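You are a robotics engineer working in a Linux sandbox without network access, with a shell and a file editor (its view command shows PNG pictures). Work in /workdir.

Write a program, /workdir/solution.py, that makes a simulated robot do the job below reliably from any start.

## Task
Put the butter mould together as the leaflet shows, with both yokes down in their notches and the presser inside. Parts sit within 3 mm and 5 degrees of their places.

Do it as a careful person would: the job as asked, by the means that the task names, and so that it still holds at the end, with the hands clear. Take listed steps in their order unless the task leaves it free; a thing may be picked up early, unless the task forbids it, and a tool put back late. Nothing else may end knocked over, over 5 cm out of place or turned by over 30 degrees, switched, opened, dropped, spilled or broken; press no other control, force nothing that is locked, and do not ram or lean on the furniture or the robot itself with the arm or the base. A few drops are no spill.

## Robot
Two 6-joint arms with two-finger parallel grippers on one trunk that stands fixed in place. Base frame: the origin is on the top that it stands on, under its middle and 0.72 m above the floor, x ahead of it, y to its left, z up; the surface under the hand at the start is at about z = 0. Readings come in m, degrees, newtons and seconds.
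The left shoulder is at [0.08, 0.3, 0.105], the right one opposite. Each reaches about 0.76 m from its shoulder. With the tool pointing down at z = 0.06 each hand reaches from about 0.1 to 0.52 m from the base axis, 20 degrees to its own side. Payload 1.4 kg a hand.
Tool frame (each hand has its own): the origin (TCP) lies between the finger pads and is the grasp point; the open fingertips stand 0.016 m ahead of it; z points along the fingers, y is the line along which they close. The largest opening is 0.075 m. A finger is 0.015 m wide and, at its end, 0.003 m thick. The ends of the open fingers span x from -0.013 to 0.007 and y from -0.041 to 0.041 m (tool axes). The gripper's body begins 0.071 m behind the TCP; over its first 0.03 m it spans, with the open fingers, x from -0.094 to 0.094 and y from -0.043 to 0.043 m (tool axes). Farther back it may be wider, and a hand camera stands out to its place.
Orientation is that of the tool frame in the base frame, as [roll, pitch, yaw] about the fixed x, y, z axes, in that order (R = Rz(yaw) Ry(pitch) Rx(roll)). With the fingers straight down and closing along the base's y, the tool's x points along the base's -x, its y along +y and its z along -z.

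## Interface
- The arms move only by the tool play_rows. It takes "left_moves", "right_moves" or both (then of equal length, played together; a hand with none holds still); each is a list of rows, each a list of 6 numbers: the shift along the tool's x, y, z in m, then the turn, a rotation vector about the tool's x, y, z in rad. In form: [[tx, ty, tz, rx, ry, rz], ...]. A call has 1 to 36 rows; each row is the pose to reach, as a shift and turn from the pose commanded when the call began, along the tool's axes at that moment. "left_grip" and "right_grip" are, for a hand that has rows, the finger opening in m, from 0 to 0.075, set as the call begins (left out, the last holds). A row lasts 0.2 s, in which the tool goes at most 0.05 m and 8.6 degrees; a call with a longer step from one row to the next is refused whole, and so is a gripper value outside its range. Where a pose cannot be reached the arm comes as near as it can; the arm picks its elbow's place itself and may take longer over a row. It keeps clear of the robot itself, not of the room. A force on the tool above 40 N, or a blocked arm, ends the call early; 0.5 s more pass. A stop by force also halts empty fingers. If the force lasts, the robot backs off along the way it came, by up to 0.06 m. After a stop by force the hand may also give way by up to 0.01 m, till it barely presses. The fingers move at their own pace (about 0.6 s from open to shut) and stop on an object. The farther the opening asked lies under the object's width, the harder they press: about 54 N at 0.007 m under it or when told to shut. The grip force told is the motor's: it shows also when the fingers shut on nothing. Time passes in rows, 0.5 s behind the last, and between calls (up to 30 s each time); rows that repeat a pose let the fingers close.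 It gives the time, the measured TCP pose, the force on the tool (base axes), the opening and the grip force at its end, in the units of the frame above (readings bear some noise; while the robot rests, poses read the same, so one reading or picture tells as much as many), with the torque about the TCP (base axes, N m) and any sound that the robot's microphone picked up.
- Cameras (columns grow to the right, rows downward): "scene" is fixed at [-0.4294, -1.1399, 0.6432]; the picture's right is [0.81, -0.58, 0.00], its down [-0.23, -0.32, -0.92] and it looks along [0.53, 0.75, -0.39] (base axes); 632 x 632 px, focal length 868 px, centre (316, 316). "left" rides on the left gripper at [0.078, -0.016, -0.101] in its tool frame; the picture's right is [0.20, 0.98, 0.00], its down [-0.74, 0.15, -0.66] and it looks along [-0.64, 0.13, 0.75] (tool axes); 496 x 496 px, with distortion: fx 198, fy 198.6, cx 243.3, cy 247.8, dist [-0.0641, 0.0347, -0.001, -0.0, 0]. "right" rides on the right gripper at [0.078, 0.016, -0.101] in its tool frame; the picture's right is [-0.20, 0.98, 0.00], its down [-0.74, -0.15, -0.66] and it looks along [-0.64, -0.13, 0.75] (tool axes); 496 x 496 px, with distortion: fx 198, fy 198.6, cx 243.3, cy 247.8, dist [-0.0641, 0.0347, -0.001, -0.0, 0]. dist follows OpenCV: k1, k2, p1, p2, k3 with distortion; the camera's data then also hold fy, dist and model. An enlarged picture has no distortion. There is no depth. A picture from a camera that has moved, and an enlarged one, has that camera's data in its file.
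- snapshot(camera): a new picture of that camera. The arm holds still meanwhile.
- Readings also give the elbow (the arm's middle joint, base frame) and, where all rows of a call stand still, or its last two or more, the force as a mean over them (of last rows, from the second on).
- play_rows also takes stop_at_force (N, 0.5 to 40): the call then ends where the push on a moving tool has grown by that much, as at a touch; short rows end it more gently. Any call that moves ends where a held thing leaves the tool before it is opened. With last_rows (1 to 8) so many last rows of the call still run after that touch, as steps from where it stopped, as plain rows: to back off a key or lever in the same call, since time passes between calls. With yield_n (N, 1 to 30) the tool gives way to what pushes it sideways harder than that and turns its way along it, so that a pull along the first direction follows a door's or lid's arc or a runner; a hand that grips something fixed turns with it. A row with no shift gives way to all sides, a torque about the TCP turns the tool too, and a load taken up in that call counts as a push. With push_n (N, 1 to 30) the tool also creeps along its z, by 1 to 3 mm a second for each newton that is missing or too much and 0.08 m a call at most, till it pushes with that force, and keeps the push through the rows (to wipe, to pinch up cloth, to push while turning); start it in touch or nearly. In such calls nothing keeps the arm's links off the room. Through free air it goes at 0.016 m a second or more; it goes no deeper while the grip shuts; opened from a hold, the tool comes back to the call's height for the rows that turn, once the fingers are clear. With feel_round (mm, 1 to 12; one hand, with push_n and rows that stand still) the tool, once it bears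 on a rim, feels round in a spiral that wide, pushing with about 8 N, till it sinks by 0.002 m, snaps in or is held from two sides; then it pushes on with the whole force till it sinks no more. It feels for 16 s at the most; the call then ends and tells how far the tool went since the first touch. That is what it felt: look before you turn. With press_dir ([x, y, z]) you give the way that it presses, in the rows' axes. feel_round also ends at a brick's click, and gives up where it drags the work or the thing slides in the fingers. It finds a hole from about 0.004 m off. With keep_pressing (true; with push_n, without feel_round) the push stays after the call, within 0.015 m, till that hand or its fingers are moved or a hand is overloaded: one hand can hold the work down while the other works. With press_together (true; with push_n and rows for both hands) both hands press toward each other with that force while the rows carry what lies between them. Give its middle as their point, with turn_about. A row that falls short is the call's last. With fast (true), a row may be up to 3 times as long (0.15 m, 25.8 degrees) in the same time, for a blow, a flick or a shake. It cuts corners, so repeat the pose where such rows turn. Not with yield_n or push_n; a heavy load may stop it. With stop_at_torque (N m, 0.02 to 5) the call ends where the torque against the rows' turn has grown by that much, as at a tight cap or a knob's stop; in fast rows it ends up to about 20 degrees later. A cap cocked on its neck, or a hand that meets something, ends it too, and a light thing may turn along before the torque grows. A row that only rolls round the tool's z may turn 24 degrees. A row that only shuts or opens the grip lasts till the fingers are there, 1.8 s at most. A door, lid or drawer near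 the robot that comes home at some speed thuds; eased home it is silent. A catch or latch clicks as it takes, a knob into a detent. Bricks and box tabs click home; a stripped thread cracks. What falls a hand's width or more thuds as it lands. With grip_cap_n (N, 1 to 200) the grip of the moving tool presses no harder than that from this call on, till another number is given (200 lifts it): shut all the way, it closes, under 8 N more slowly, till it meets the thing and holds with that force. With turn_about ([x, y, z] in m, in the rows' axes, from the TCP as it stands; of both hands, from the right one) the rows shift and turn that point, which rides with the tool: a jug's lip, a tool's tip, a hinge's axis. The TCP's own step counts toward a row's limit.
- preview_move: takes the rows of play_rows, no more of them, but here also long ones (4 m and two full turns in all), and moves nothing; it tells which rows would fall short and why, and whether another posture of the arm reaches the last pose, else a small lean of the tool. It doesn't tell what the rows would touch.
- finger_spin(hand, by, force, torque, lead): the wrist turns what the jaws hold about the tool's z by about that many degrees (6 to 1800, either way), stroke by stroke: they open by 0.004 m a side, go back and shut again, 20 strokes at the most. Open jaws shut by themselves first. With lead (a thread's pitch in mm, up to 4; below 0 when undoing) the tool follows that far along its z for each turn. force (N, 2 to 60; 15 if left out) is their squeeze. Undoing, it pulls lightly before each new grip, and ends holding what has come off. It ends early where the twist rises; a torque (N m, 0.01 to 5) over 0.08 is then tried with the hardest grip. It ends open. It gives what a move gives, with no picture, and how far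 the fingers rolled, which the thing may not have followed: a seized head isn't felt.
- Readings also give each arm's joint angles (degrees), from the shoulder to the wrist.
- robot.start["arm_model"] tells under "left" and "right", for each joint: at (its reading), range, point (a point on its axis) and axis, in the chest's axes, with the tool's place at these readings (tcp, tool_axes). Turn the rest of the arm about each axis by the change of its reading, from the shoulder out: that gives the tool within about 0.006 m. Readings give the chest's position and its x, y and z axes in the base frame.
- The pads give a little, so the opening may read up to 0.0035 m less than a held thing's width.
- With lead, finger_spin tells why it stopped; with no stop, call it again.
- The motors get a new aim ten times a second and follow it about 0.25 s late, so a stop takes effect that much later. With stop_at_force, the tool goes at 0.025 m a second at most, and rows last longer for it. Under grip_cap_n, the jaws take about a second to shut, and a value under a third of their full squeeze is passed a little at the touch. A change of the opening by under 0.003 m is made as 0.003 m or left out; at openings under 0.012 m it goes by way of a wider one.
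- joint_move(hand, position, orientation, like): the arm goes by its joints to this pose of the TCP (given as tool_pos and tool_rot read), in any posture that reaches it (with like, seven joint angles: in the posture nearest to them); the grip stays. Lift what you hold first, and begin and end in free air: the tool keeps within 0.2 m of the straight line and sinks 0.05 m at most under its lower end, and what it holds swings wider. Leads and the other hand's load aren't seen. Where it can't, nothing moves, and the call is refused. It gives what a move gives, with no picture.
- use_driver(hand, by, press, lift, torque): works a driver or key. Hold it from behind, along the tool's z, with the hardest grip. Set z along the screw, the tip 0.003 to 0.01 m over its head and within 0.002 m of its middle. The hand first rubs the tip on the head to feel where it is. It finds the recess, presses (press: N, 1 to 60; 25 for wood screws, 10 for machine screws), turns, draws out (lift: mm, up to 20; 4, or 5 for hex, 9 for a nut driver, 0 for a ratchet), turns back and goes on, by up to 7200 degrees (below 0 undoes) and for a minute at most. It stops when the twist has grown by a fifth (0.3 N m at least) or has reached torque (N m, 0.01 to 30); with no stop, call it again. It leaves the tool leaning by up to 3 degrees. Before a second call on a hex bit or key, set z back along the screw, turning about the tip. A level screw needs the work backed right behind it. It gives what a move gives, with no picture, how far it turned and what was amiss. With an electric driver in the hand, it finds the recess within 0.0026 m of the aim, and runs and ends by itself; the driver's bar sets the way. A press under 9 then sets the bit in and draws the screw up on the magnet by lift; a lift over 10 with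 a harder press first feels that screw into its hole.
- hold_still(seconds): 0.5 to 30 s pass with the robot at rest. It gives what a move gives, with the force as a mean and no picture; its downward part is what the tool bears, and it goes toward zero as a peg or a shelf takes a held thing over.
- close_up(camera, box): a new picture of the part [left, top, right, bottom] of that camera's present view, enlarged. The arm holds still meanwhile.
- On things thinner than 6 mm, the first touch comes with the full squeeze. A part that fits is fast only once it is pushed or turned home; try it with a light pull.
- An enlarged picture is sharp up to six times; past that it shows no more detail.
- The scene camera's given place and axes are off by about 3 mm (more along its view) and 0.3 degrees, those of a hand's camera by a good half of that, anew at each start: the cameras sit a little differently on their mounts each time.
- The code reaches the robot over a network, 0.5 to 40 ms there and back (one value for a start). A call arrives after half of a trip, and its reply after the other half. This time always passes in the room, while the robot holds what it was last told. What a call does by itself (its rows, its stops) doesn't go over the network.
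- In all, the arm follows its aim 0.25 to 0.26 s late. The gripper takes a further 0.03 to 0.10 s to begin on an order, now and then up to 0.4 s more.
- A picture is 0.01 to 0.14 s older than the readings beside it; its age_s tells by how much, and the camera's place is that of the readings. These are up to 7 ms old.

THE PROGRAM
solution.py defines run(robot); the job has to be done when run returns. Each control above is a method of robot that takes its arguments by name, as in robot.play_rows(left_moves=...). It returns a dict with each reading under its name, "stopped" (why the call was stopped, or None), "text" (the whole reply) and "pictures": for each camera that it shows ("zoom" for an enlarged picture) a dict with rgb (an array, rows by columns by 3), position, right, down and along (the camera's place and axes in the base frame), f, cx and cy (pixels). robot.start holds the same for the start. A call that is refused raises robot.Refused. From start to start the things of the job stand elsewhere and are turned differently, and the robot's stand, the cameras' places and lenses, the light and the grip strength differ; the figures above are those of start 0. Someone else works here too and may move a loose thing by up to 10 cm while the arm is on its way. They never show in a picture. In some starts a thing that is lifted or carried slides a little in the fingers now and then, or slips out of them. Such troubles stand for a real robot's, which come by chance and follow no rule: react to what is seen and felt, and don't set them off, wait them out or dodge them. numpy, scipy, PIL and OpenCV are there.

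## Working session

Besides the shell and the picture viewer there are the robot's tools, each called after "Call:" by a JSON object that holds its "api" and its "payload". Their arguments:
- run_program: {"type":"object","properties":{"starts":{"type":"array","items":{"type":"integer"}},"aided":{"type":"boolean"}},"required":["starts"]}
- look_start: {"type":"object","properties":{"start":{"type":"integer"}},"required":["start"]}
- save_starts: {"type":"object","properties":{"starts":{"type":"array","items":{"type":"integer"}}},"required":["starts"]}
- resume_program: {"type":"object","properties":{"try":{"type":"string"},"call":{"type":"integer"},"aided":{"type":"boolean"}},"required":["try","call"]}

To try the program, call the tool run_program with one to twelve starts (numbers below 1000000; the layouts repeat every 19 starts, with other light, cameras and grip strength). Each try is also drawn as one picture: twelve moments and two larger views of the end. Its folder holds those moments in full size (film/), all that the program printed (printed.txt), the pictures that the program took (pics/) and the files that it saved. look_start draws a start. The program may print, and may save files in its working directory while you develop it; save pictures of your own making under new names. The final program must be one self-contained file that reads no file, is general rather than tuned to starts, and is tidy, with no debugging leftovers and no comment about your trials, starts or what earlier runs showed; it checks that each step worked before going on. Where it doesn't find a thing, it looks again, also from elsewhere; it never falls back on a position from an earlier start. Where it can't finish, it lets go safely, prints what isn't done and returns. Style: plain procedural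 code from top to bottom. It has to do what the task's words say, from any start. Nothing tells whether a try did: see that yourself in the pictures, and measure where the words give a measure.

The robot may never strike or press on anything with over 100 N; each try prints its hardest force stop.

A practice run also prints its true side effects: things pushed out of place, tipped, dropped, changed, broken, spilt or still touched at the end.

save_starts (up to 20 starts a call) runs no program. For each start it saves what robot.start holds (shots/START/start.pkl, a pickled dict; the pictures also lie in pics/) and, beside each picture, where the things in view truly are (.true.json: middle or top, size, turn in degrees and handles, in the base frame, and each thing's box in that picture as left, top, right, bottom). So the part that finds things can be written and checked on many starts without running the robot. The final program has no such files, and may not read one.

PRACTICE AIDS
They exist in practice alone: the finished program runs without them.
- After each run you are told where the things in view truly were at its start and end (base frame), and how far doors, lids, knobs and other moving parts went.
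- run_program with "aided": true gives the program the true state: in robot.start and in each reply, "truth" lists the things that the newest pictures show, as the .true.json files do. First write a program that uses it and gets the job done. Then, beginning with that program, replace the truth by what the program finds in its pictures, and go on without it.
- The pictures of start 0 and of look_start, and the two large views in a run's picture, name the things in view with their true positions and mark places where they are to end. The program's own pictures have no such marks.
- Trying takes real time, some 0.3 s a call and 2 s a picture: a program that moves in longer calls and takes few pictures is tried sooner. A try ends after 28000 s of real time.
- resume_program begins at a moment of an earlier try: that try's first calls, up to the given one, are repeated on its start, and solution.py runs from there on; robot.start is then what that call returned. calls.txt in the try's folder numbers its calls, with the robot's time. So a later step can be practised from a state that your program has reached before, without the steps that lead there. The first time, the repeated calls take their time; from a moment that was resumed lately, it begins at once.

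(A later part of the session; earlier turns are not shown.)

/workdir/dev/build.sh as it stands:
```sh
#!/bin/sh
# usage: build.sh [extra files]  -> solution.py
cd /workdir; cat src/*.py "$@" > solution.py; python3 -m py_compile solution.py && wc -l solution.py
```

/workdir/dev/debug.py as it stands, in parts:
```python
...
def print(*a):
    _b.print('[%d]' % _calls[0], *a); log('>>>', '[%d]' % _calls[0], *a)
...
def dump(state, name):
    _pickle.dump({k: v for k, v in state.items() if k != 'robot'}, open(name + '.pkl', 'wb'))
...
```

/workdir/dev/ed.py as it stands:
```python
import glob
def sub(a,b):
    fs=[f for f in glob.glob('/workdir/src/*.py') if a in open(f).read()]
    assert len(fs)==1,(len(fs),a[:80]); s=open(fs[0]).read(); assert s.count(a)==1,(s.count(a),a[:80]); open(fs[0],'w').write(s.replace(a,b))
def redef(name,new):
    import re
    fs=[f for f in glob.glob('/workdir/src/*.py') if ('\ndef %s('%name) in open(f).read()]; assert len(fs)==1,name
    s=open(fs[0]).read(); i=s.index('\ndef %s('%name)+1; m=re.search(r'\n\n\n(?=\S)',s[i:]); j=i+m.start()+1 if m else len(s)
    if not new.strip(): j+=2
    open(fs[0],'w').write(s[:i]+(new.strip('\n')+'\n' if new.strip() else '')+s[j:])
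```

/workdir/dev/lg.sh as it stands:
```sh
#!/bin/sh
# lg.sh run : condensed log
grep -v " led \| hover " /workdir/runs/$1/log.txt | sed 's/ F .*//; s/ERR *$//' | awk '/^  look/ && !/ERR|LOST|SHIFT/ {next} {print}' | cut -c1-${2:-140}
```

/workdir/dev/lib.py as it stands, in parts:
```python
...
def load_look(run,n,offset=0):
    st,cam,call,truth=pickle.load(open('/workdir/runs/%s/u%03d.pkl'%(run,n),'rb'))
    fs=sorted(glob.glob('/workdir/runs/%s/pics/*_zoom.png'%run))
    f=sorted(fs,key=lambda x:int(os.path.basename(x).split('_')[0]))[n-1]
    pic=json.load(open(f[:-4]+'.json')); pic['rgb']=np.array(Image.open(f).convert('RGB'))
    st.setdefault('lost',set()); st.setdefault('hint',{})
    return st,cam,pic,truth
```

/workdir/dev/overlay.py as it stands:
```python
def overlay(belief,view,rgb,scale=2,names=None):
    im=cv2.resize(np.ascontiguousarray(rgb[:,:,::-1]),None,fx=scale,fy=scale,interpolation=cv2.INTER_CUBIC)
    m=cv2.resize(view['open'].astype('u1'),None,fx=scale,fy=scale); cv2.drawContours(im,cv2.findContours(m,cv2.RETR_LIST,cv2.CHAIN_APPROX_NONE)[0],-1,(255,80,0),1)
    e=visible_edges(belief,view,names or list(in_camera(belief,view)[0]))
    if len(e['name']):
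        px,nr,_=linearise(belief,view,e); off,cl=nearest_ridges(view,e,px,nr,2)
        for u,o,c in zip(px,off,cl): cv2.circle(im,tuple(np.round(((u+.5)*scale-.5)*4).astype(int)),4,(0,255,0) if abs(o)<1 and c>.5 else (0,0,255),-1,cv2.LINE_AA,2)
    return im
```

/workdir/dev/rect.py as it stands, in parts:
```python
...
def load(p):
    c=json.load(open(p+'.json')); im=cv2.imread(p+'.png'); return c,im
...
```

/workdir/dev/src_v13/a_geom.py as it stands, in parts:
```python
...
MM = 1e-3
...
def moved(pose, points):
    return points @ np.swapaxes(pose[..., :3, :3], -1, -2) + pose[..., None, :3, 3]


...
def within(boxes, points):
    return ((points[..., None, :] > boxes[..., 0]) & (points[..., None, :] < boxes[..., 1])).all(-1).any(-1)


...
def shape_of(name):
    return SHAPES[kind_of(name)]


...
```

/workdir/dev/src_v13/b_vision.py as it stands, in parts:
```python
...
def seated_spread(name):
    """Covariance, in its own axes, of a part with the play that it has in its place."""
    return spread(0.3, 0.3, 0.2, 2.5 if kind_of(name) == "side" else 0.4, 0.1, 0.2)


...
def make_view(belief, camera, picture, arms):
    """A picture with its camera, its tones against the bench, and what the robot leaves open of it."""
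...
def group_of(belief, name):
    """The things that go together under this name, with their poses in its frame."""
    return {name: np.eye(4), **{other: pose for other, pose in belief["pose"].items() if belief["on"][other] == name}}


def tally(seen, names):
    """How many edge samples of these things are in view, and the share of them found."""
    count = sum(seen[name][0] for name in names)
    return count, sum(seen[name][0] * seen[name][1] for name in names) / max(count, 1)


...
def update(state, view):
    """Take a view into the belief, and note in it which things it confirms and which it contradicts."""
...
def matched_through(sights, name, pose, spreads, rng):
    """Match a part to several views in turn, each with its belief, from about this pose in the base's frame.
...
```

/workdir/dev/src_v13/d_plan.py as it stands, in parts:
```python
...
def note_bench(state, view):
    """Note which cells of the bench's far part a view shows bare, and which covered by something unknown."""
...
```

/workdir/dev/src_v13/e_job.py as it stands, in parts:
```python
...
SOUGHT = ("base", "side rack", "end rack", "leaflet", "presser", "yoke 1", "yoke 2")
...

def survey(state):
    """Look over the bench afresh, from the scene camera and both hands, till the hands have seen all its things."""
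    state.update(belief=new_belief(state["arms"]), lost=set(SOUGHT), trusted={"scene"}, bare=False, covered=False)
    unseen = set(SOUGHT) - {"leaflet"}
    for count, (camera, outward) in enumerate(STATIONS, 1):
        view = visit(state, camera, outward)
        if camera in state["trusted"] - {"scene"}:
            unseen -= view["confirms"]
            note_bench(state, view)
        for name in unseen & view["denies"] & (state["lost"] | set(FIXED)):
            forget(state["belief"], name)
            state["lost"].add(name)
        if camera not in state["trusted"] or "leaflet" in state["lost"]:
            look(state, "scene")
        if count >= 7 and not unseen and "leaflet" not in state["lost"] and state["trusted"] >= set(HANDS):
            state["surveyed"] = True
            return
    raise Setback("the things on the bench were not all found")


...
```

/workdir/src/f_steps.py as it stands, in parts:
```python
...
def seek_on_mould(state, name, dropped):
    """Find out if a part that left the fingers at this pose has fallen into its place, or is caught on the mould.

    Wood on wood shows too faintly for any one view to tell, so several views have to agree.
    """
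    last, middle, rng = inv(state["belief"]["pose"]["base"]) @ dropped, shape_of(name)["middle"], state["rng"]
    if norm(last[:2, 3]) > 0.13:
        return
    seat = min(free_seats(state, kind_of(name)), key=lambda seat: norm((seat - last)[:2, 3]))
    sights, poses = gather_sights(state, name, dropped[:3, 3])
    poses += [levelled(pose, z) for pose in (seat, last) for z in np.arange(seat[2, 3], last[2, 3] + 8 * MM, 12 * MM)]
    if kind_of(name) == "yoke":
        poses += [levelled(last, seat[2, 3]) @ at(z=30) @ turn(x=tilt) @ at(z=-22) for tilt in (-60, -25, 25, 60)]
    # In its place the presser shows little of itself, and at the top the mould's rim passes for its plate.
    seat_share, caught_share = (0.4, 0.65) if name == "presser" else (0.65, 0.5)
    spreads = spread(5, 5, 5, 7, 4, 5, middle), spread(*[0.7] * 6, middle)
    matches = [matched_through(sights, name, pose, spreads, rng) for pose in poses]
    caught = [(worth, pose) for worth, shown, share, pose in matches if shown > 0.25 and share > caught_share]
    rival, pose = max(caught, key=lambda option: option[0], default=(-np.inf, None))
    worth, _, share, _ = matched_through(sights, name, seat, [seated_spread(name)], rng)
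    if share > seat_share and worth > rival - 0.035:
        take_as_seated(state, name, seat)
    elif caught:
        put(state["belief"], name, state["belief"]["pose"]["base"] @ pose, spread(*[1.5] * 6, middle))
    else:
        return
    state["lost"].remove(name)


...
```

```bash
cd /workdir && dev/lg.sh 066_start6019 170 | sed -n '/DROP yoke/,$p' | head -90
```

```text
DROP yoke 2 row 25 of 44 at [353.4 -63.2  60.5] call 218
  base moved [0.3 0.3] -0.2 q [ 41.   4. 102.  50.  -9. -64.]
>>> [222] Setback: yoke 2 has left the fingers
   sought yoke 2 near [353.5 -63.3  61.4] 6.4s
      truth mould yoke [ 208. -115.   76.] tilt 0 yaw -163.0
      truth mould yoke [357. -70.  76.] tilt 0 yaw -163.0
  look 76 c224 right base:102/0.80 end1:46/0.52 side1:148/0.57 LOST ['yoke 2']  ERR yoke1[-149  -45    1]
   sought yoke 2 near [353.5 -63.3  61.4] 5.8s
  look 77 c226 scene base:183/0.61 side1:196/0.54 LOST ['yoke 2']  ERR yoke1[-149  -45    0]
   sought yoke 2 near [353.5 -63.3  61.4] 5.3s
  look 78 c228 right base:101/0.79 end1:46/0.52 LOST ['yoke 2']  ERR yoke1[-149  -45    0]
   sought yoke 2 near [353.5 -63.3  61.4] 4.2s
  look 79 c230 right base:142/0.51 end2:50/0.14 side1:121/0.34 side2:218/0.56 yoke1:43/0.37 LOST ['base', 'yoke 2']  ERR yoke1[-148  -45    0]
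      hyp w0.240 vis0.41 sh0.97 [79.4 -0.6 74.9] [ 0.2  0.4 10. ]
      hyp w0.240 vis0.41 sh0.97 [79.3 -0.7 75. ] [ 0.2  0.4 10. ]
      hyp w0.247 vis0.41 sh0.97 [79.4 -0.6 74.8] [-0.2 -0.4 10. ]
      hyp w0.247 vis0.41 sh0.97 [79.3 -0.7 74.9] [-0.2 -0.4 10. ]
      hyp w0.134 vis0.44 sh0.71 [79.5 -0.5 76.6] [-0.1 -1.5  9.9]
      hyp w0.077 vis0.43 sh0.57 [75.7 -0.7 75.3] [-0.3  3.3  9.4]
      hyp SEAT w0.204 vis0.40 sh0.90 [78.  -0.4 75.9] [ 0.   0.1 10. ]
MOULD yoke 2 caught [347.5 -67.3  74.9] [-0.2 -0.4 10. ]
  look 80 c232 right base:159/0.53 end2:64/0.41   ERR yoke2-tilt0/2
NUDGE yoke 2 call 232
  look 81 c234 right base:91/0.88   ERR yoke2-tilt0/2
  (search_upright 6.8s)
   sought yoke 2 near [ 388.2 -107.2    0. ] 5.5s
      truth mould yoke [ 219. -120.   76.] tilt 0 yaw -158.0
      truth mould yoke [363. -63.  76.] tilt 0 yaw -158.0
  look 82 c238 right base:126/0.25 end1:46/0.11 side1:130/0.23 side2:142/0.14 LOST ['base', 'yoke 2']  ERR end1[ 3 -4  0] yoke1[0 6 0] side2[4 1 0] end2[ 0  5 -1] yoke1[-
  (search_upright 13.0s)
   sought yoke 2 near [ 388.2 -107.2    0. ] 3.4s
  look 83 c240 scene base:191/0.22 end1:46/0.24 end2:23/0.22 side1:195/0.30 side2:164/0.27 yoke1:81/0.32 LOST ['base', 'yoke 2']  ERR end1[ 3 -4  0] yoke1[0 6 0] side2[4 
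   sought yoke 2 near [ 388.2 -107.2    0. ] 2.9s
  look 84 c242 right base:88/0.39 end1:46/0.09 side1:126/0.30 side2:118/0.20 LOST ['base', 'yoke 2']  ERR end1[ 3 -4  0] yoke1[0 6 0] side2[4 1 0] end2[ 0  5 -1] yoke1[-1
  (search_upright 4.0s)
   sought yoke 2 near [ 388.2 -107.2    0. ] 3.0s
  look 85 c244 right base:131/0.25 end1:46/0.11 side1:122/0.28 side2:139/0.21 LOST ['base', 'yoke 2']  ERR end1[ 3 -4  0] yoke1[0 6 0] side2[4 1 0] end2[ 0  5 -1] yoke1[-
   SHIFTED base  [ 8.7 -2.3  0.1 -0.   0.   4.7]
   sought yoke 2 near [ 388.2 -107.2    0. ] 1.2s
  look 86 c247 left base:135/0.87 end2:49/0.43 LOST ['yoke 2']  ERR yoke1[-144  -58    1]
   sought yoke 2 near [ 388.2 -107.2    0. ] 3.6s
  look 87 c249 left base:97/0.91 side1:106/0.46 side2:123/0.52 LOST ['yoke 2']  ERR yoke1[-144  -58    1]
   sought yoke 2 near [ 388.2 -107.2    0. ] 2.2s
  look 88 c251 left  LOST ['yoke 2']  ERR yoke1[-144  -58    1]
   sought yoke 2 near [ 388.2 -107.2    0. ] 2.4s
      truth mould yoke [ 219. -120.   76.] tilt 0 yaw -158.0
      truth mould yoke [363. -63.  76.] tilt 0 yaw -158.0
  look 89 c254 right base:166/0.96 end2:50/0.14 side1:187/0.55 LOST ['yoke 2']  ERR yoke1[-144  -58    0]
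   sought yoke 2 near [ 388.2 -107.2    0. ] 5.3s
  look 90 c256 right base:250/0.63 end2:46/0.28 side1:190/0.50 LOST ['yoke 2']  ERR yoke1[-144  -58    0]
   sought yoke 2 near [ 388.2 -107.2    0. ] 1.4s
  look 91 c258 right  LOST ['yoke 2']  ERR yoke1[-144  -58    0]
   FOUND yoke 2 [392.6 -67.3  29.1] up [-0.7  4.9  8.7] 2.2s
  look 92 c260 right base:75/0.60 end1:46/0.50 side1:126/0.55 side2:120/0.56   ERR yoke2[ 41  -6 -47] yoke2-tilt0/30
   SHIFTED yoke 2  [11.4  4.6 -0.7  0.3 -3.7  0.1]
  look 93 c262 right base:100/0.58 end1:46/0.50 side2:120/0.53   ERR yoke2[ 49 -13 -46] yoke2-tilt0/30
NUDGE yoke 2 call 262
   sought yoke 2 near [400.8 -74.8  30. ] 2.7s
  look 94 c264 right base:215/0.69 end1:46/0.48 side1:156/0.48 yoke2:111/0.03 LOST ['yoke 2'] 
   sought yoke 2 near [400.8 -74.8  30. ] 3.1s
  look 95 c265 scene base:75/1.00 side1:31/0.06 yoke2:74/0.01 LOST ['yoke 2'] 
>>> [265] Setback: yoke 2 is not seen where it should be
   sought yoke 2 near [400.8 -74.8  30. ] 2.6s
  look 96 c267 right base:78/0.77 end1:51/0.57 side1:85/0.38 side2:132/0.58 yoke2:123/0.11 LOST ['yoke 2'] 
   FOUND yoke 2 [347.5 -78.5 103.7] up [-3.8 -6.8  6.3] 6.0s
      truth mould yoke [ 219. -120.   76.] tilt 0 yaw -158.0
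      truth mould yoke [363. -63.  76.] tilt 0 yaw -158.0
  look 97 c269 scene base:202/0.56 yoke2:90/0.09   ERR yoke2[ -4 -17  28] yoke2-tilt0/51
   sought yoke 2 near [347.5 -78.5 103.7] 4.2s
  look 98 c271 right base:193/0.76 side1:131/0.55 side2:151/0.39 yoke2:68/0.22 LOST ['yoke 2'] 
   sought yoke 2 near [347.5 -78.5 103.7] 3.5s
  look 99 c274 left base:191/0.75 end1:22/0.45 yoke2:75/0.28 LOST ['yoke 2'] 
   SHIFTED yoke 2  [ 4.3  0.3  0.1  0.3 -3.1  0.1]
  look 100 c276 left base:137/0.85 end2:49/0.43 yoke2:34/0.59   ERR yoke2[ -5 -14  26] yoke2-tilt0/49
TAKE yoke 2 left call 276 [ 0.   0.  44.2] [-0.4  0.  -0.9]
   sought yoke 2 near [347.4 -75.5 102.4] 2.9s
  look 101 c278 left side2:114/0.57 yoke2:74/0.23 LOST ['yoke 2'] 
   sought yoke 2 near [347.4 -75.5 102.4] 1.7s
  look 102 c282 left end1:46/0.57 side1:125/0.60 yoke2:116/0.15 LOST ['yoke 2'] 
>>> [288] Setback: the fingers did not close on yoke 2
   sought yoke 2 near [347.4 -75.5 102.4] 2.7s
  look 103 c291 right base:189/0.76 side1:129/0.54 side2:152/0.39 yoke2:68/0.24 LOST ['yoke 2'] 
   SHIFTED yoke 2  [ 3.7 -0.3  3.5 -0.4 -6.3 -0. ]
  look 104 c293 scene base:202/0.55   ERR yoke2[ -7 -12  28] yoke2-tilt0/47
TAKE yoke 2 right call 293 [ 0.   0.  44.4] [-0.1  0.  -1. ]
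   sought yoke 2 near [345.  -73.1 104.1] 3.1s
      truth mould yoke [ 219. -120.   76.] tilt 0 yaw -158.0
      truth mould yoke [363. -63.  76.] tilt 0 yaw -158.0
  look 105 c295 right base:116/0.63 end2:46/0.28 yoke2:64/0.22 LOST ['yoke 2'] 
   sought yoke 2 near [345.  -73.1 104.1] 2.9s
```

```bash
cd /workdir && dev/lg.sh 066_start6017 170 | sed -n '/DROP end/,$p' | grep -v "sought" | head -70; cat dev/t_fd6.py
```

```text
DROP end 1 row 18 of 36 at [348.8 -39.3  73.1] call 121
  base moved [0.4 0.3] -0.2 q [43. 23. 65. 77. -2. -8.]
>>> [125] Setback: end 1 has left the fingers
      truth mould end [342. -35.  60.] tilt 0 yaw -30.0
  look 40 c127 right base:310/0.87 LOST ['end 1']  ERR side1-tilt2/2 end2[ -18 -200  -14]
      truth mould end [342. -35.  60.] tilt 0 yaw -30.0
  look 41 c129 scene  LOST ['end 1']  ERR side1-tilt2/2 end2[ -18 -200  -14]
  look 42 c131 right base:250/0.79 LOST ['end 1']  ERR side1-tilt2/2 end2[ -18 -200  -14]
  look 43 c133 right base:321/0.83 LOST ['end 1']  ERR side1-tilt2/2 end2[ -18 -200  -14]
      hyp w-0.035 vis0.17 sh0.50 [ 61.6  -3.6 100.7] [0.4 1.  9.9]
      hyp w0.027 vis0.22 sh0.73 [46.9  6.1 53.8] [ 1.6 -0.6  9.9]
      hyp w0.011 vis0.24 sh0.65 [51.1 -2.8 61.4] [-0.2 -1.1  9.9]
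      hyp w0.024 vis0.23 sh0.71 [49.5  2.5 62.8] [ 0.8 -1.3  9.9]
      hyp SEAT w-0.056 vis0.15 sh0.34 [60.   0.  49.5] [ 0. -0. 10.]
MOULD end 1 none
  look 44 c135 right base:263/0.74 LOST ['end 1']  ERR side1-tilt2/2 end2[ -18 -200  -14]
  look 45 c137 scene  LOST ['end 1']  ERR side1-tilt2/2 end2[ -18 -201  -14]
  look 46 c139 right base:276/0.83 LOST ['end 1']  ERR side1-tilt2/2 end2[ -18 -200  -14]
  look 47 c141 right base:228/0.79 LOST ['end 1']  ERR side1-tilt2/2 end2[ -18 -201  -14]
   FOUND end 1 [356.8 -38.1  54.7] up [ 9.8  0.1 -1.8] 4.0s
  look 48 c144 left presser:33/0.55 base:283/0.79   ERR side1-tilt2/2 end1[12 -4 -5] end1-tilt0/100
      truth mould end [342. -35.  60.] tilt 0 yaw -30.0
  look 49 c147 right base:298/0.89 end1:81/0.31 LOST ['end 1']  ERR side1-tilt2/2
  look 50 c150 left  LOST ['end 1']  ERR side1-tilt2/2
  look 51 c153 right base:187/0.75 end1:18/0.39 LOST ['end 1']  ERR side1-tilt2/2
  look 52 c155 right base:226/0.93 end1:72/0.49 LOST ['end 1']  ERR side1-tilt2/2
  look 53 c157 right  LOST ['end 1']  ERR side1-tilt2/2
  look 54 c159 right base:316/0.85   ERR side1-tilt2/2 end1-tilt0/99
NUDGE end 1 call 159
  look 55 c161 right base:228/0.89   ERR side1-tilt2/2 end1-tilt0/98
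  look 56 c165 right base:286/0.78 LOST ['end 1']  ERR side1-tilt6/4 end2[  11 -221  -12] end2-tilt22/1
      truth mould end [312. -15.  58.] tilt 22 yaw 24.0
  look 57 c167 scene  LOST ['end 1']  ERR side1-tilt6/4 end2[  11 -221  -12] end2-tilt22/1
  look 58 c169 right base:210/0.76 LOST ['end 1']  ERR side1-tilt6/5 end2[  12 -221  -12] end2-tilt22/1
  look 59 c171 right base:286/0.84 LOST ['end 1']  ERR side1-tilt6/5 end2[  12 -221  -12] end2-tilt22/1
      truth mould end [312. -15.  58.] tilt 22 yaw 24.0
  look 60 c174 left presser:40/0.42 base:251/0.80 LOST ['end 1', 'presser']  ERR side1-tilt6/6 end2[  12 -222  -12] end2-tilt22/1
      truth mould end [312. -15.  58.] tilt 22 yaw 24.0
  look 61 c176 left base:263/0.86 LOST ['end 1', 'presser']  ERR side1-tilt6/6 end2[  12 -222  -12] end2-tilt22/1
      truth mould end [312. -15.  58.] tilt 22 yaw 24.0
  look 62 c178 left  LOST ['end 1', 'presser']  ERR side1-tilt6/6 end2[  12 -222  -12] end2-tilt22/1
  look 63 c181 right base:151/0.74 LOST ['end 1']  ERR side1-tilt6/6 end2[  11 -221  -12] end2-tilt22/1
  look 64 c183 right base:192/0.86 LOST ['end 1']  ERR side1-tilt6/6 end2[  11 -221  -12] end2-tilt22/1
      truth mould end [312. -15.  58.] tilt 22 yaw 24.0
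  look 65 c185 right  LOST ['end 1']  ERR side1-tilt6/6 end2[  11 -221  -12] end2-tilt22/1
  look 66 c187 right base:231/0.81 LOST ['end 1']  ERR side1-tilt6/6 end2[  11 -221  -12] end2-tilt22/1
  look 67 c189 right base:266/0.92 LOST ['end 1']  ERR side1-tilt6/6 end2[  11 -221  -12] end2-tilt22/1
  look 68 c192 left base:258/0.72 LOST ['end 1']  ERR side1-tilt6/6 end2[  11 -221  -12] end2-tilt22/1
  look 69 c194 left base:257/0.81 LOST ['end 1']  ERR side1-tilt6/6 end2[  11 -221  -12] end2-tilt22/1
  look 70 c196 left base:88/0.83 LOST ['end 1']  ERR side1-tilt6/6 end2[  11 -222  -12] end2-tilt22/1
  look 71 c198 left  LOST ['end 1']  ERR side1-tilt6/6 end2[  11 -222  -12] end2-tilt22/1
  look 72 c201 right base:118/0.43 LOST ['end 1']  ERR side1-tilt6/6 end2[  11 -222  -12] end2-tilt22/1
      truth mould end [312. -15.  58.] tilt 22 yaw 24.0
  look 73 c203 right base:224/0.87 LOST ['end 1']  ERR side1-tilt6/6 end2[  10 -221  -12] end2-tilt22/1
  look 74 c205 right base:116/0.91 LOST ['end 1']  ERR side1-tilt6/6 end2[  11 -221  -12] end2-tilt22/1
  look 75 c207 right  LOST ['end 1']  ERR side1-tilt6/6 end2[  11 -221  -12] end2-tilt22/1
  look 76 c210 left base:267/0.76 LOST ['end 1']  ERR side1-tilt6/6 end2[  11 -221  -12] end2-tilt22/1
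  look 77 c213 right base:179/0.85 LOST ['end 1']  ERR side1-tilt6/6 end2[  11 -221  -12] end2-tilt22/1
>>> [213] Setback: end 1 is not found
  look 78 c216 left base:263/0.79 LOST ['end 1']  ERR side1-tilt6/6 end2[  11 -221  -12] end2-tilt22/1
  look 79 c218 scene  LOST ['end 1']  ERR side1-tilt6/6 end2[  11 -222  -12] end2-tilt22/1
  look 80 c220 right base:223/0.82 LOST ['end 1']  ERR side1-tilt6/6 end2[  11 -221  -12] end2-tilt22/1
      truth mould end [312. -15.  58.] tilt 22 yaw 24.0
  look 81 c222 right base:235/0.80 LOST ['end 1']  ERR side1-tilt6/6 end2[  11 -221  -12] end2-tilt22/1
  look 82 c225 left presser:38/0.50 base:252/0.70 LOST ['end 1']  ERR side1-tilt6/6 end2[  11 -222  -12] end2-tilt22/1
   FOUND end 1 [315.  -15.   60.8] up [-9.  -4.2  0.9] 5.3s
  look 83 c227 left base:310/0.83   ERR side1-tilt6/6 end1-tilt22/85
  look 84 c230 right base:191/0.86 end1:56/0.46 LOST ['end 1']  ERR side1-tilt6/6
  look 85 c232 right yoke1:40/0.00 base:138/0.69 LOST ['yoke 1']  ERR side1-tilt6/6 end1-tilt22/85
NUDGE end 1 call 232
exec(open('/workdir/dev/fd_lib.py').read())
from multiprocessing import Pool
def job(f):
    global gather_sights
    run,name,row,last,S,tc,tilt=pickle.load(open(f,'rb')); S=S[:4]; kind=kind_of(name); m=shape_of(name)['middle']; t=time.time()
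    gather_sights=lambda *a:(S,[])
    b=copy.deepcopy(S[-1][0]); st={'belief':b,'rng':np.random.default_rng(0),'lost':{name},'seat':{}}
    seek_on_mould(st,name,b['pose']['base']@last)
    seat=min(SEATS[kind],key=lambda s:norm((s-last)[:2,3])); d=(inv(seat)@np.r_[tc,1]-m[:,3])[:3]*1e3
    if name not in b['pose']: r='NONE'
    else:
        p=inv(b['pose']['base'])@standing(b)[name]; r='%s e%.0f t%.0f'%('seated' if b['on'][name] else 'caught',norm((p@m)[:3,3]-tc)*1e3,np.degrees(np.arccos(p[2,2].clip(-1,1))))
    return '%s %-7s row%d off %s/%d %.0fs -> %s'%(run[-4:],name,row,d.round(),tilt,time.time()-t,r)
if __name__=='__main__':
    with Pool(2) as p:
        for o in p.imap(job,sorted(glob.glob('/tmp/fd_*%s*.pkl'%(sys.argv[1:] or [''])[0]),key=lambda f:f.split('_')[-1][:3])): print(o,flush=True)
```

```bash
cd /workdir && cat > dev/t_sv.py <<'EOF'
# shares that hand views give to true and false finds in recorded surveys
import sys; sys.path.insert(0,'/workdir/dev')
from lib import *
runs=[os.path.basename(os.path.dirname(f)) for f in sorted(glob.glob('/workdir/runs/*/u001.pkl')) if f.split('/')[3][:3]>='052']
part=int(sys.argv[1]); out=[]
for run in runs[part::2]:
    looks=[]
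    for n in range(1,60):
        try: st=pickle.load(open('/workdir/runs/%s/u%03d.pkl'%(run,n),'rb'))
        except FileNotFoundError: break
        if st[0]['surveyed']: break
        looks.append(n)
    if not looks: continue
    final=st[0]['belief']['pose']
    for n in looks:
        st,cam,pic,truth=load_look(run,n)
        prior=copy.deepcopy(st['belief'])
        right={k:bool(norm((prior['pose'][k]-final[k])[:2,3])<.025) for k in SOUGHT if k in prior['pose'] and k in final}
        if run=='066_start6014' and 'end rack' in right: right['end rack']=False
        if cam=='scene':
            out.append((run,n,cam,False,{k:(r,0,0) for k,r in right.items()})); continue
        view=make_view(st['belief'],cam,pic,st['arms']); update(st,view)
        out.append((run,n,cam,cam in st['trusted'],{k:(r,view['seen'][k][0],tally(view['seen'],group_of(prior,k))[1]) for k,r in right.items() if k in view['seen']}))
    pickle.dump(out,open('/tmp/sv%d.pkl'%part,'wb'))
EOF
export OMP_NUM_THREADS=1 OPENBLAS_NUM_THREADS=1; (timeout 560 python dev/t_sv.py 0 & timeout 560 python dev/t_sv.py 1; wait); python - <<'EOF'
import pickle
o=pickle.load(open('/tmp/sv0.pkl','rb'))+pickle.load(open('/tmp/sv1.pkl','rb'))
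print(len({r[0] for r in o}),len(o))
EOF
```

```text
108 850
```

```bash
cd /workdir && python - <<'EOF'
import pickle,numpy as np,collections
o=pickle.load(open('/tmp/sv0.pkl','rb'))+pickle.load(open('/tmp/sv1.pkl','rb'))
print('false finds:')
F=collections.defaultdict(list)
for run,n,cam,tr,d in o:
    for k,(r,c,s) in d.items():
        if not r and k!='leaflet': F[run,k].append('%d%s%s:%d/%.2f'%(n,cam[0],'T' if tr else '',c,s))
for k,v in F.items(): print(k,v)
best=collections.defaultdict(dict); den=collections.Counter()
for run,n,cam,tr,d in o:
    if tr:
        for k,(r,c,s) in d.items():
            if r and c>=25: best[k][run]=max(best[k].get(run,0),s)
            if r and c>=40 and s<.5 and k!='leaflet': den[k]+=1; print('true denied',run,n,k,c,round(s,2))
for k,v in best.items(): print(k,len(v),np.sort(list(v.values()))[:8].round(2))
print(collections.Counter(collections.Counter(r[0] for r in o).values()))
EOF
```

```text
false finds:
('066_start6014', 'end rack') ['4l:133/0.45', '5s:0/0.00', '6l:0/0.00', '7s:0/0.00', '8r:144/0.47', '9s:0/0.00', '10r:145/0.42', '11s:0/0.00', '12rT:0/0.00', '13lT:87/0.53', '14lT:126/0.33', '15lT:0/0.00', '16lT:0/0.00', '17rT:0/0.00']
('052_start4005', 'presser') ['2lT:69/0.33']
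('055_start6002', 'end rack') ['2lT:0/0.00', '3lT:0/0.00', '4lT:0/0.00']
('062_start7027', 'base') ['2lT:374/0.98', '3lT:156/1.00']
('062_start7027', 'end rack') ['2lT:0/0.00', '3lT:0/0.00']
('062_start7027', 'presser') ['3lT:0/0.00']
true denied 062_start7036 7 end rack 176 0.3
base 108 [0.91 0.95 0.95 0.95 0.95 0.96 0.96 0.97]
side rack 108 [0.89 0.91 0.92 0.94 0.94 0.94 0.94 0.94]
leaflet 108 [0.34 0.37 0.73 0.86 0.87 0.88 0.88 0.9 ]
yoke 1 108 [0.87 0.88 0.9  0.95 0.95 0.95 0.95 0.96]
yoke 2 108 [0.78 0.83 0.84 0.85 0.85 0.86 0.87 0.88]
end rack 107 [0.7  0.74 0.74 0.75 0.75 0.76 0.76 0.76]
presser 108 [0.69 0.71 0.81 0.82 0.88 0.88 0.89 0.89]
Counter({7: 79, 8: 17, 13: 4, 11: 2, 12: 2, 22: 1, 17: 1, 14: 1, 10: 1})
```

```bash
cd /workdir && sed -n 128,250p src/a_geom.py
```

```text
# A part's frame has its origin in the middle of its underside, x along its
# length and z up. A tone is the log brightness of a face that looks up, that
# of an upright face, and the log ratio of red to blue, all against the bench.

def span(middle, width):
    return [middle - width / 2, middle + width / 2]


def block(length, width, height):
    return [span(0, length), span(0, width), [0, height]]


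def within(boxes, points):
    return ((points[..., None, :] > boxes[..., 0]) & (points[..., None, :] < boxes[..., 1])).all(-1).any(-1)


def face_samples(boxes, bounds):
    """Points scattered over the outside of some boxes, and the normal at each."""
    rng = np.random.default_rng(0)
    points = rng.uniform(bounds[:, 0] - MM, bounds[:, 1] + MM, (30000, 3))
    normals = rng.choice(np.r_[np.eye(3), -np.eye(3)], len(points))
    on_face = within(boxes, points - MM * normals) & ~within(boxes, points + MM * normals)
    return np.float32([points[on_face][:400], normals[on_face][:400]])


def make_shape(tone, solid, cut=(), rounds=()):
    """Boxes and edge samples of solid less cut, and of round lengths on the z axis, each as radius, bottom and top."""
    solid, cut = (np.reshape(b, (-1, 3, 2)) * MM for b in (solid, cut))
    grid = [np.unique(np.concatenate([solid, cut])[:, axis]) for axis in range(3)]
    cells = np.stack(np.meshgrid(*[(g[1:] + g[:-1]) / 2 for g in grid], indexing="ij"), -1)
    full = within(solid, cells) & ~within(cut, cells)

    boxes, covered = [], ~full
    for low in np.argwhere(full):
        if not covered[tuple(low)]:
            high = low + 1
            for axis, step in enumerate(np.eye(3, dtype=int)):
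                while high[axis] < full.shape[axis] and full[tuple(map(slice, low, high + step))].all():
                    high += step
            covered[tuple(map(slice, low, high))] = True
            boxes.append([[g[a], g[b]] for g, a, b in zip(grid, low, high)])

    points, along, outward, edge = [], [], [], []
    for a in range(3):
        b, c = (a + 1) % 3, (a + 2) % 3
        padded = np.pad(full, 1).transpose(a, b, c)
        for j, k in np.ndindex(len(grid[b]), len(grid[c])):
            start = 0
            for around, stretch in itertools.groupby(map(tuple, padded[:, j:j + 2, k:k + 2].reshape(-1, 4))):
                stop = start + len(list(stretch))
                if sum(around) % 2:
                    first, last = grid[a][start - 1], grid[a][stop - 1]
                    count = max(min(7, int((last - first) / MM)), int((last - first) / (4 * MM)))
                    away = np.array([0, *(np.array(around) @ [[1, 1], [1, -1], [-1, 1], [-1, -1]])])
                    edge += [len(edge)] * count
                    for place in np.linspace(first, last, count + 2)[1:-1]:
                        points.append(np.roll([place, grid[b][j], grid[c][k]], a))
                        along.append(np.eye(3)[a])
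                        outward.append(np.roll(away, a))
                start = stop

    # The outline of something round is sampled on its axis, with the radius to either side.
    radii, hull = [0] * len(points), list(solid)
    for radius, *ends in np.multiply(rounds, MM):
        hull.append([span(0, 2 * radius), span(0, 2 * radius), ends])
        boxes += [[span(0, 2 * radius * np.cos(a)), span(0, 2 * radius * np.sin(a)), ends]
                  for a in np.arange(11, 90, 22.5) * DEG]
        for way in BOTH:
            edge += [len(edge)] * 7
            points += [[0, 0, z] for z in np.linspace(*ends, 13)[3:-3]]
            along += [[0, 0, 1]] * 7
            outward += [[0, 0, 0]] * 7
            radii += [way * 1.01 * radius] * 7
    boxes = np.array(boxes)
    bounds = np.stack([boxes[..., 0].min(0), boxes[..., 1].max(0)], -1)
    return {"tone": tone, "boxes": boxes, "points": np.array(points), "along": np.array(along), "radii": np.c_[radii],
            "outward": np.array(outward, float), "edge": np.array(edge), "hull": np.array(hull),
            "bounds": bounds, "middle": at(*bounds.mean(1) / MM), "faces": face_samples(boxes, bounds),
            "skin": np.vstack([lattice(box, 16 * MM) for box in hull])}


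SHAPES = {
    "base": make_shape((0.41, -0.10, 0.56), [block(204, 108, 22)],
                       [[span(0, 184.8), span(36 * s, 12.8), [12, 22]] for s in BOTH]
                       + [[span(60 * s, 10.8), span(0, 72), [12, 22]] for s in BOTH]),
    "side": make_shape((0.39, -0.08, 0.60), [block(184, 12, 75)],
                       [[span(60 * s, 11), [-6, -2], [0, 75]] for s in BOTH]
                       + [[span(78 * s, 15), span(0, 12), [67, 75]] for s in BOTH]),
    "end": make_shape((0.04, -0.39, 0.94), [block(66.8, 10, 75)]),
    "yoke": make_shape((-0.28, -0.75, 0.62), [block(109, 14, 38)], [block(85, 14, 22)]),
    "presser": make_shape((0.25, -0.09, 0.68), [block(108, 58, 14)], rounds=[(9, 14, 74), (14, 76, 92)]),
    "side rack": make_shape((-0.36, -0.85, 0.64), [block(212, 86, 18)],
                            [[span(0, 185), span(28 * s, 13), [8, 18]] for s in BOTH]),
    "end rack": make_shape((-0.36, -0.85, 0.66), [block(95, 80, 18)],
                           [[span(0, 68), span(26 * s, 11), [8, 18]] for s in BOTH]),
    "leaflet": make_shape((0.75, 0.75, 0.10), [[span(0, 420), [0, 305], [0, 2]]]),
}
THINGS = ("base", "side rack", "end rack", "leaflet", "presser",
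          "side 1", "side 2", "end 1", "end 2", "yoke 1", "yoke 2")
FIXED = ("side rack", "end rack", "leaflet")
IN_RACK = {"side rack": {"side 1": at(0, 28, 8), "side 2": at(0, -28, 8)},
           "end rack": {"end 1": at(0, 26, 8), "end 2": at(0, -26, 8)}}
LEAFLET_LEAN = turn(x=60, z=-90)
KNOB = np.array([span(0, 14), span(0, 14), [78, 94]]) * MM
HOLLOW = np.array([block(112, 62, 85)]) * MM
WORKSPACE = np.array([[[0, 620], [-740, 740], [-10, 200]]]) * MM

# The places of the parts in the base's frame, in the leaflet's order. The
# sides' housings look inward.
SEATS = {
    "side": [turn(z=a) @ at(0, 36, 12) for a in (0, 180)],
    "end": [turn(z=a) @ at(0, 60, 12) for a in (90, 270)],
    "yoke": [turn(z=a) @ at(0, 78, 57) for a in (90, 270)],
    "presser": [at(z=22)],
}
# Turns that leave a part looking the same.
SAME = {"side": [turn()], "end": [turn(), turn(z=180)], "yoke": [turn(), turn(z=180)],
        "presser": [turn(), turn(z=180)]}
# Turns about its middle that leave a part's outline much the same.
ALIKE = {"side": [turn(z=180), turn(x=180), turn(y=180)], "end": [turn(y=90)], "yoke": [turn(x=180)], "presser": []}


def kind_of(name):
```

```bash
cd /workdir && python - <<'EOF'
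import sys; sys.path.insert(0,'dev')
from ed import *
sub('''def survey(state):''','''def clashing(belief):
    """The things on the bench that are believed to stand partly in one another, so that one of them is mistaken."""
    poses = {name: belief["pose"][name] for name in SOUGHT if name in belief["pose"] and name != "leaflet"}
    return {name for a, b in itertools.permutations(poses, 2) for name in (a, b)
            if within(shape_of(b)["hull"], moved(inv(poses[b]) @ poses[a], shape_of(a)["faces"][0])).mean() > 0.1}


def survey(state):''')
sub('''            unseen -= view["confirms"]
            note_bench(state, view)
''','''            unseen -= {name for name in view["confirms"] if view["seen"][name][1] > 0.6}
            note_bench(state, view)
        unseen |= clashing(state["belief"])
''')
EOF
cat > dev/t_clash.py <<'EOF'
import sys; sys.path.insert(0,'/workdir/dev')
from lib import *
runs=[os.path.basename(os.path.dirname(f)) for f in sorted(glob.glob('/workdir/runs/*/u001.pkl')) if f.split('/')[3][:3]>='030']
N=0
for run in runs:
    for n in range(1,60):
        try: st=pickle.load(open('/workdir/runs/%s/u%03d.pkl'%(run,n),'rb'))[0]
        except FileNotFoundError: break
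        if st['surveyed']: break
        P={k:st['belief']['pose'][k] for k in SOUGHT if k in st['belief']['pose'] and k!='leaflet'}; N+=1
        for a,b in itertools.permutations(P,2):
            m=within(shape_of(b)["hull"], moved(inv(P[b]) @ P[a], shape_of(a)["faces"][0])).mean()
            if m>0: print(run,n,a,b,round(m,2))
print(N)
EOF
python dev/t_clash.py; grep -n "look [1-9] " runs/062_start7036/log.txt | cut -c1-200; ls /tmp/fd_*.pkl | wc -l
```

```text
066_start6014 15 side rack end rack 0.26
066_start6014 15 end rack side rack 0.7
066_start6014 16 side rack end rack 0.25
066_start6014 16 end rack side rack 0.7
066_start6014 17 side rack end rack 0.25
066_start6014 17 end rack side rack 0.7
1344
8:  look 1 c7 scene   
9:  look 2 c9 left base:383/0.96  
10:  look 3 c11 left base:268/0.93  
11:  look 4 c13 left   
12:  look 5 c16 right base:391/0.91 leaflet:58/0.38  
13:  look 6 c18 right base:400/0.86  
14:  look 7 c20 right base:403/0.98 endrack:176/0.30 end1:75/0.19 leaflet:76/0.01 LOST ['end 1'] 
18:  look 8 c22 right base:519/0.99 LOST ['end 1']  ERR end2[-10 -11   0] presser[-13 -13  -4]
20:  look 9 c25 right base:335/0.96 LOST ['end 1']  ERR end2[-10 -11   0] presser[-13 -13  -4]
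60
```

```bash
cd /workdir && export OMP_NUM_THREADS=1 OPENBLAS_NUM_THREADS=1; timeout 280 python dev/t_fd6.py > /tmp/fd_before.txt; python - <<'EOF'
import sys; sys.path.insert(0,'dev')
from ed import *
sub('''if shown > 0.25 and share > caught_share]
    rival, pose = max(caught, key=lambda option: option[0], default=(-np.inf, None))
    worth, _, share, _ = matched_through(sights, name, seat, [seated_spread(name)], rng)
    if share > seat_share and worth > rival - 0.035:
''','''if shown > 0.2 and share > caught_share]
    rival, pose = max(caught, key=lambda option: option[0], default=(-np.inf, seat))
    worth, _, share, _ = matched_through(sights, name, seat, [seated_spread(name)], rng)
    if share > seat_share and (worth > rival - 0.035 or norm(((pose - seat) @ middle)[:3, 3]) < 2.5 * MM):
''')
EOF
timeout 280 python dev/t_fd6.py > /tmp/fd_after.txt; wc -l /tmp/fd_before.txt /tmp/fd_after.txt; diff <(sed 's/ [0-9]*s ->/ ->/' /tmp/fd_before.txt) <(sed 's/ [0-9]*s ->/ ->/' /tmp/fd_after.txt); cat /tmp/fd_after.txt
```

```text
  60 /tmp/fd_before.txt
  60 /tmp/fd_after.txt
 120 total
50c50
< 6024 yoke 1  row42 off [-0.  1.  0.]/0 -> caught e2 t2
---
> 6024 yoke 1  row42 off [-0.  1.  0.]/0 -> seated e1 t0
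6019 end 1   row8 off [ -1. -26.  10.]/0 4s -> caught e3 t2
6013 end 2   row11 off [  0. -14.  10.]/8 4s -> caught e1 t8
6011 end 2   row16 off [ -2. -13.  10.]/0 4s -> NONE
6009 end 2   row0 off [ -2. -20.  10.]/0 5s -> caught e3 t2
6006 end 2   row13 off [  0. -19.  10.]/0 4s -> caught e2 t2
6022 end 2   row35 off [ 2. -1. 34.]/5 4s -> caught e2 t7
6007 end 1   row3 off [  5. -18.  10.]/0 5s -> caught e1 t1
6021 end 2   row28 off [-0.  1. 15.]/7 4s -> caught e3 t6
6016 end 1   row33 off [-0. -0.  0.]/0 4s -> seated e1 t0
6020 end 2   row0 off [  1. -13.  10.]/9 6s -> caught e2 t11
6017 end 1   row6 off [ -2. -22.  10.]/0 3s -> caught e1 t1
6003 end 2   row23 off [ 0.  0. 15.]/6 4s -> caught e6 t4
6012 end 1   row3 off [  2. -19.  10.]/0 5s -> caught e2 t2
6015 end 2   row23 off [ 1. -1. 15.]/6 4s -> caught e3 t6
6024 end 1   row28 off [-5.  0. 15.]/6 4s -> caught e1 t6
6023 end 1   row5 off [ -0. -23.  10.]/0 4s -> caught e2 t2
6004 presser row6 off [1. 0. 4.]/0 5s -> seated e5 t0
6015 presser row4 off [ 1. -1.  4.]/0 5s -> seated e4 t0
6023 presser row5 off [ 1. -0.  4.]/0 4s -> seated e4 t0
6017 presser row16 off [-0. -0.  4.]/0 2s -> seated e4 t0
6018 presser row18 off [-1. -1.  4.]/0 4s -> seated e4 t0
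6009 presser row7 off [1. 1. 3.]/0 4s -> seated e4 t0
6014 presser row0 off [-8.  1. 26.]/43 5s -> NONE
6007 presser row17 off [-0. -0. 53.]/1 4s -> seated e53 t0
6011 presser row0 off [-0. -0.  4.]/0 7s -> seated e4 t0
6019 presser row6 off [0. 1. 4.]/0 5s -> seated e4 t0
6024 presser row11 off [ 1. -0.  4.]/0 5s -> seated e4 t0
6022 presser row5 off [-2. -0.  4.]/0 5s -> seated e4 t0
6006 presser row3 off [-1. -1.  4.]/0 6s -> seated e4 t0
6002 side 1  row11 off [ 0. -0.  0.]/0 3s -> seated e1 t0
6005 side 2  row21 off [ 0. -0.  0.]/0 3s -> seated e0 t0
6018 side 2  row22 off [ 1. -0.  0.]/0 3s -> seated e1 t0
6014 side 1  row29 off [-0.  1.  0.]/0 2s -> seated e1 t0
6010 side 2  row29 off [-1.  0.  0.]/0 2s -> seated e1 t0
6015 side 1  row27 off [0. 0. 1.]/0 3s -> seated e1 t0
6021 side 2  row5 off [-3.  0.  5.]/3 3s -> caught e1 t3
6001 side 1  row27 off [ 1. -1.  0.]/0 2s -> seated e1 t0
6008 side 2  row12 off [-2.  1.  5.]/3 3s -> caught e1 t3
6019 side 2  row0 off [-1.  0.  4.]/3 4s -> caught e1 t3
6006 side 2  row0 off [-2.  0.  5.]/3 4s -> caught e1 t3
6016 side 1  row26 off [1. 1. 0.]/0 2s -> seated e1 t0
6017 side 1  row19 off [-2. -0.  5.]/3 3s -> caught e1 t3
6022 side 2  row16 off [-8.  0.  5.]/3 3s -> caught e0 t3
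6024 side 1  row16 off [-2.  0.  5.]/3 3s -> caught e1 t3
6007 side 1  row1 off [-4.  1.  5.]/3 4s -> caught e1 t3
6004 yoke 2  row18 off [-0. -7.  5.]/44 2s -> caught e2 t45
6014 yoke 1  row13 off [-1.  8.  5.]/44 3s -> caught e2 t43
6019 yoke 2  row31 off [ 1.  0. -0.]/0 3s -> seated e1 t0
6005 yoke 2  row30 off [-0. -0.  0.]/0 3s -> seated e0 t0
6024 yoke 1  row42 off [-0.  1.  0.]/0 2s -> seated e1 t0
6016 yoke 1  row14 off [-1.  7.  6.]/46 3s -> caught e1 t45
6017 yoke 1  row44 off [-1. -0.  0.]/0 2s -> seated e1 t0
6006 yoke 1  row41 off [-2. -0. -0.]/0 3s -> seated e2 t0
6022 yoke 1  row22 off [-1.  8.  6.]/47 3s -> caught e1 t45
6009 yoke 2  row0 off [-13.   2.  12.]/60 4s -> caught e2 t60
6018 yoke 2  row31 off [ 1. -3.  4.]/21 2s -> caught e1 t19
6021 yoke 1  row25 off [-1. -5. -5.]/43 3s -> NONE
6011 yoke 2  row35 off [-0. -0.  0.]/0 2s -> seated e1 t0
6023 yoke 2  row37 off [-0. -1. -0.]/0 2s -> seated e1 t0
6020 yoke 1  row24 off [ 0. -3.  3.]/26 3s -> caught e1 t25
```

```bash
cd /workdir && rm -rf dev/src_v14 && cp -r src dev/src_v14 && dev/build.sh dev/debug.py
```

```text
2425 solution.py
```

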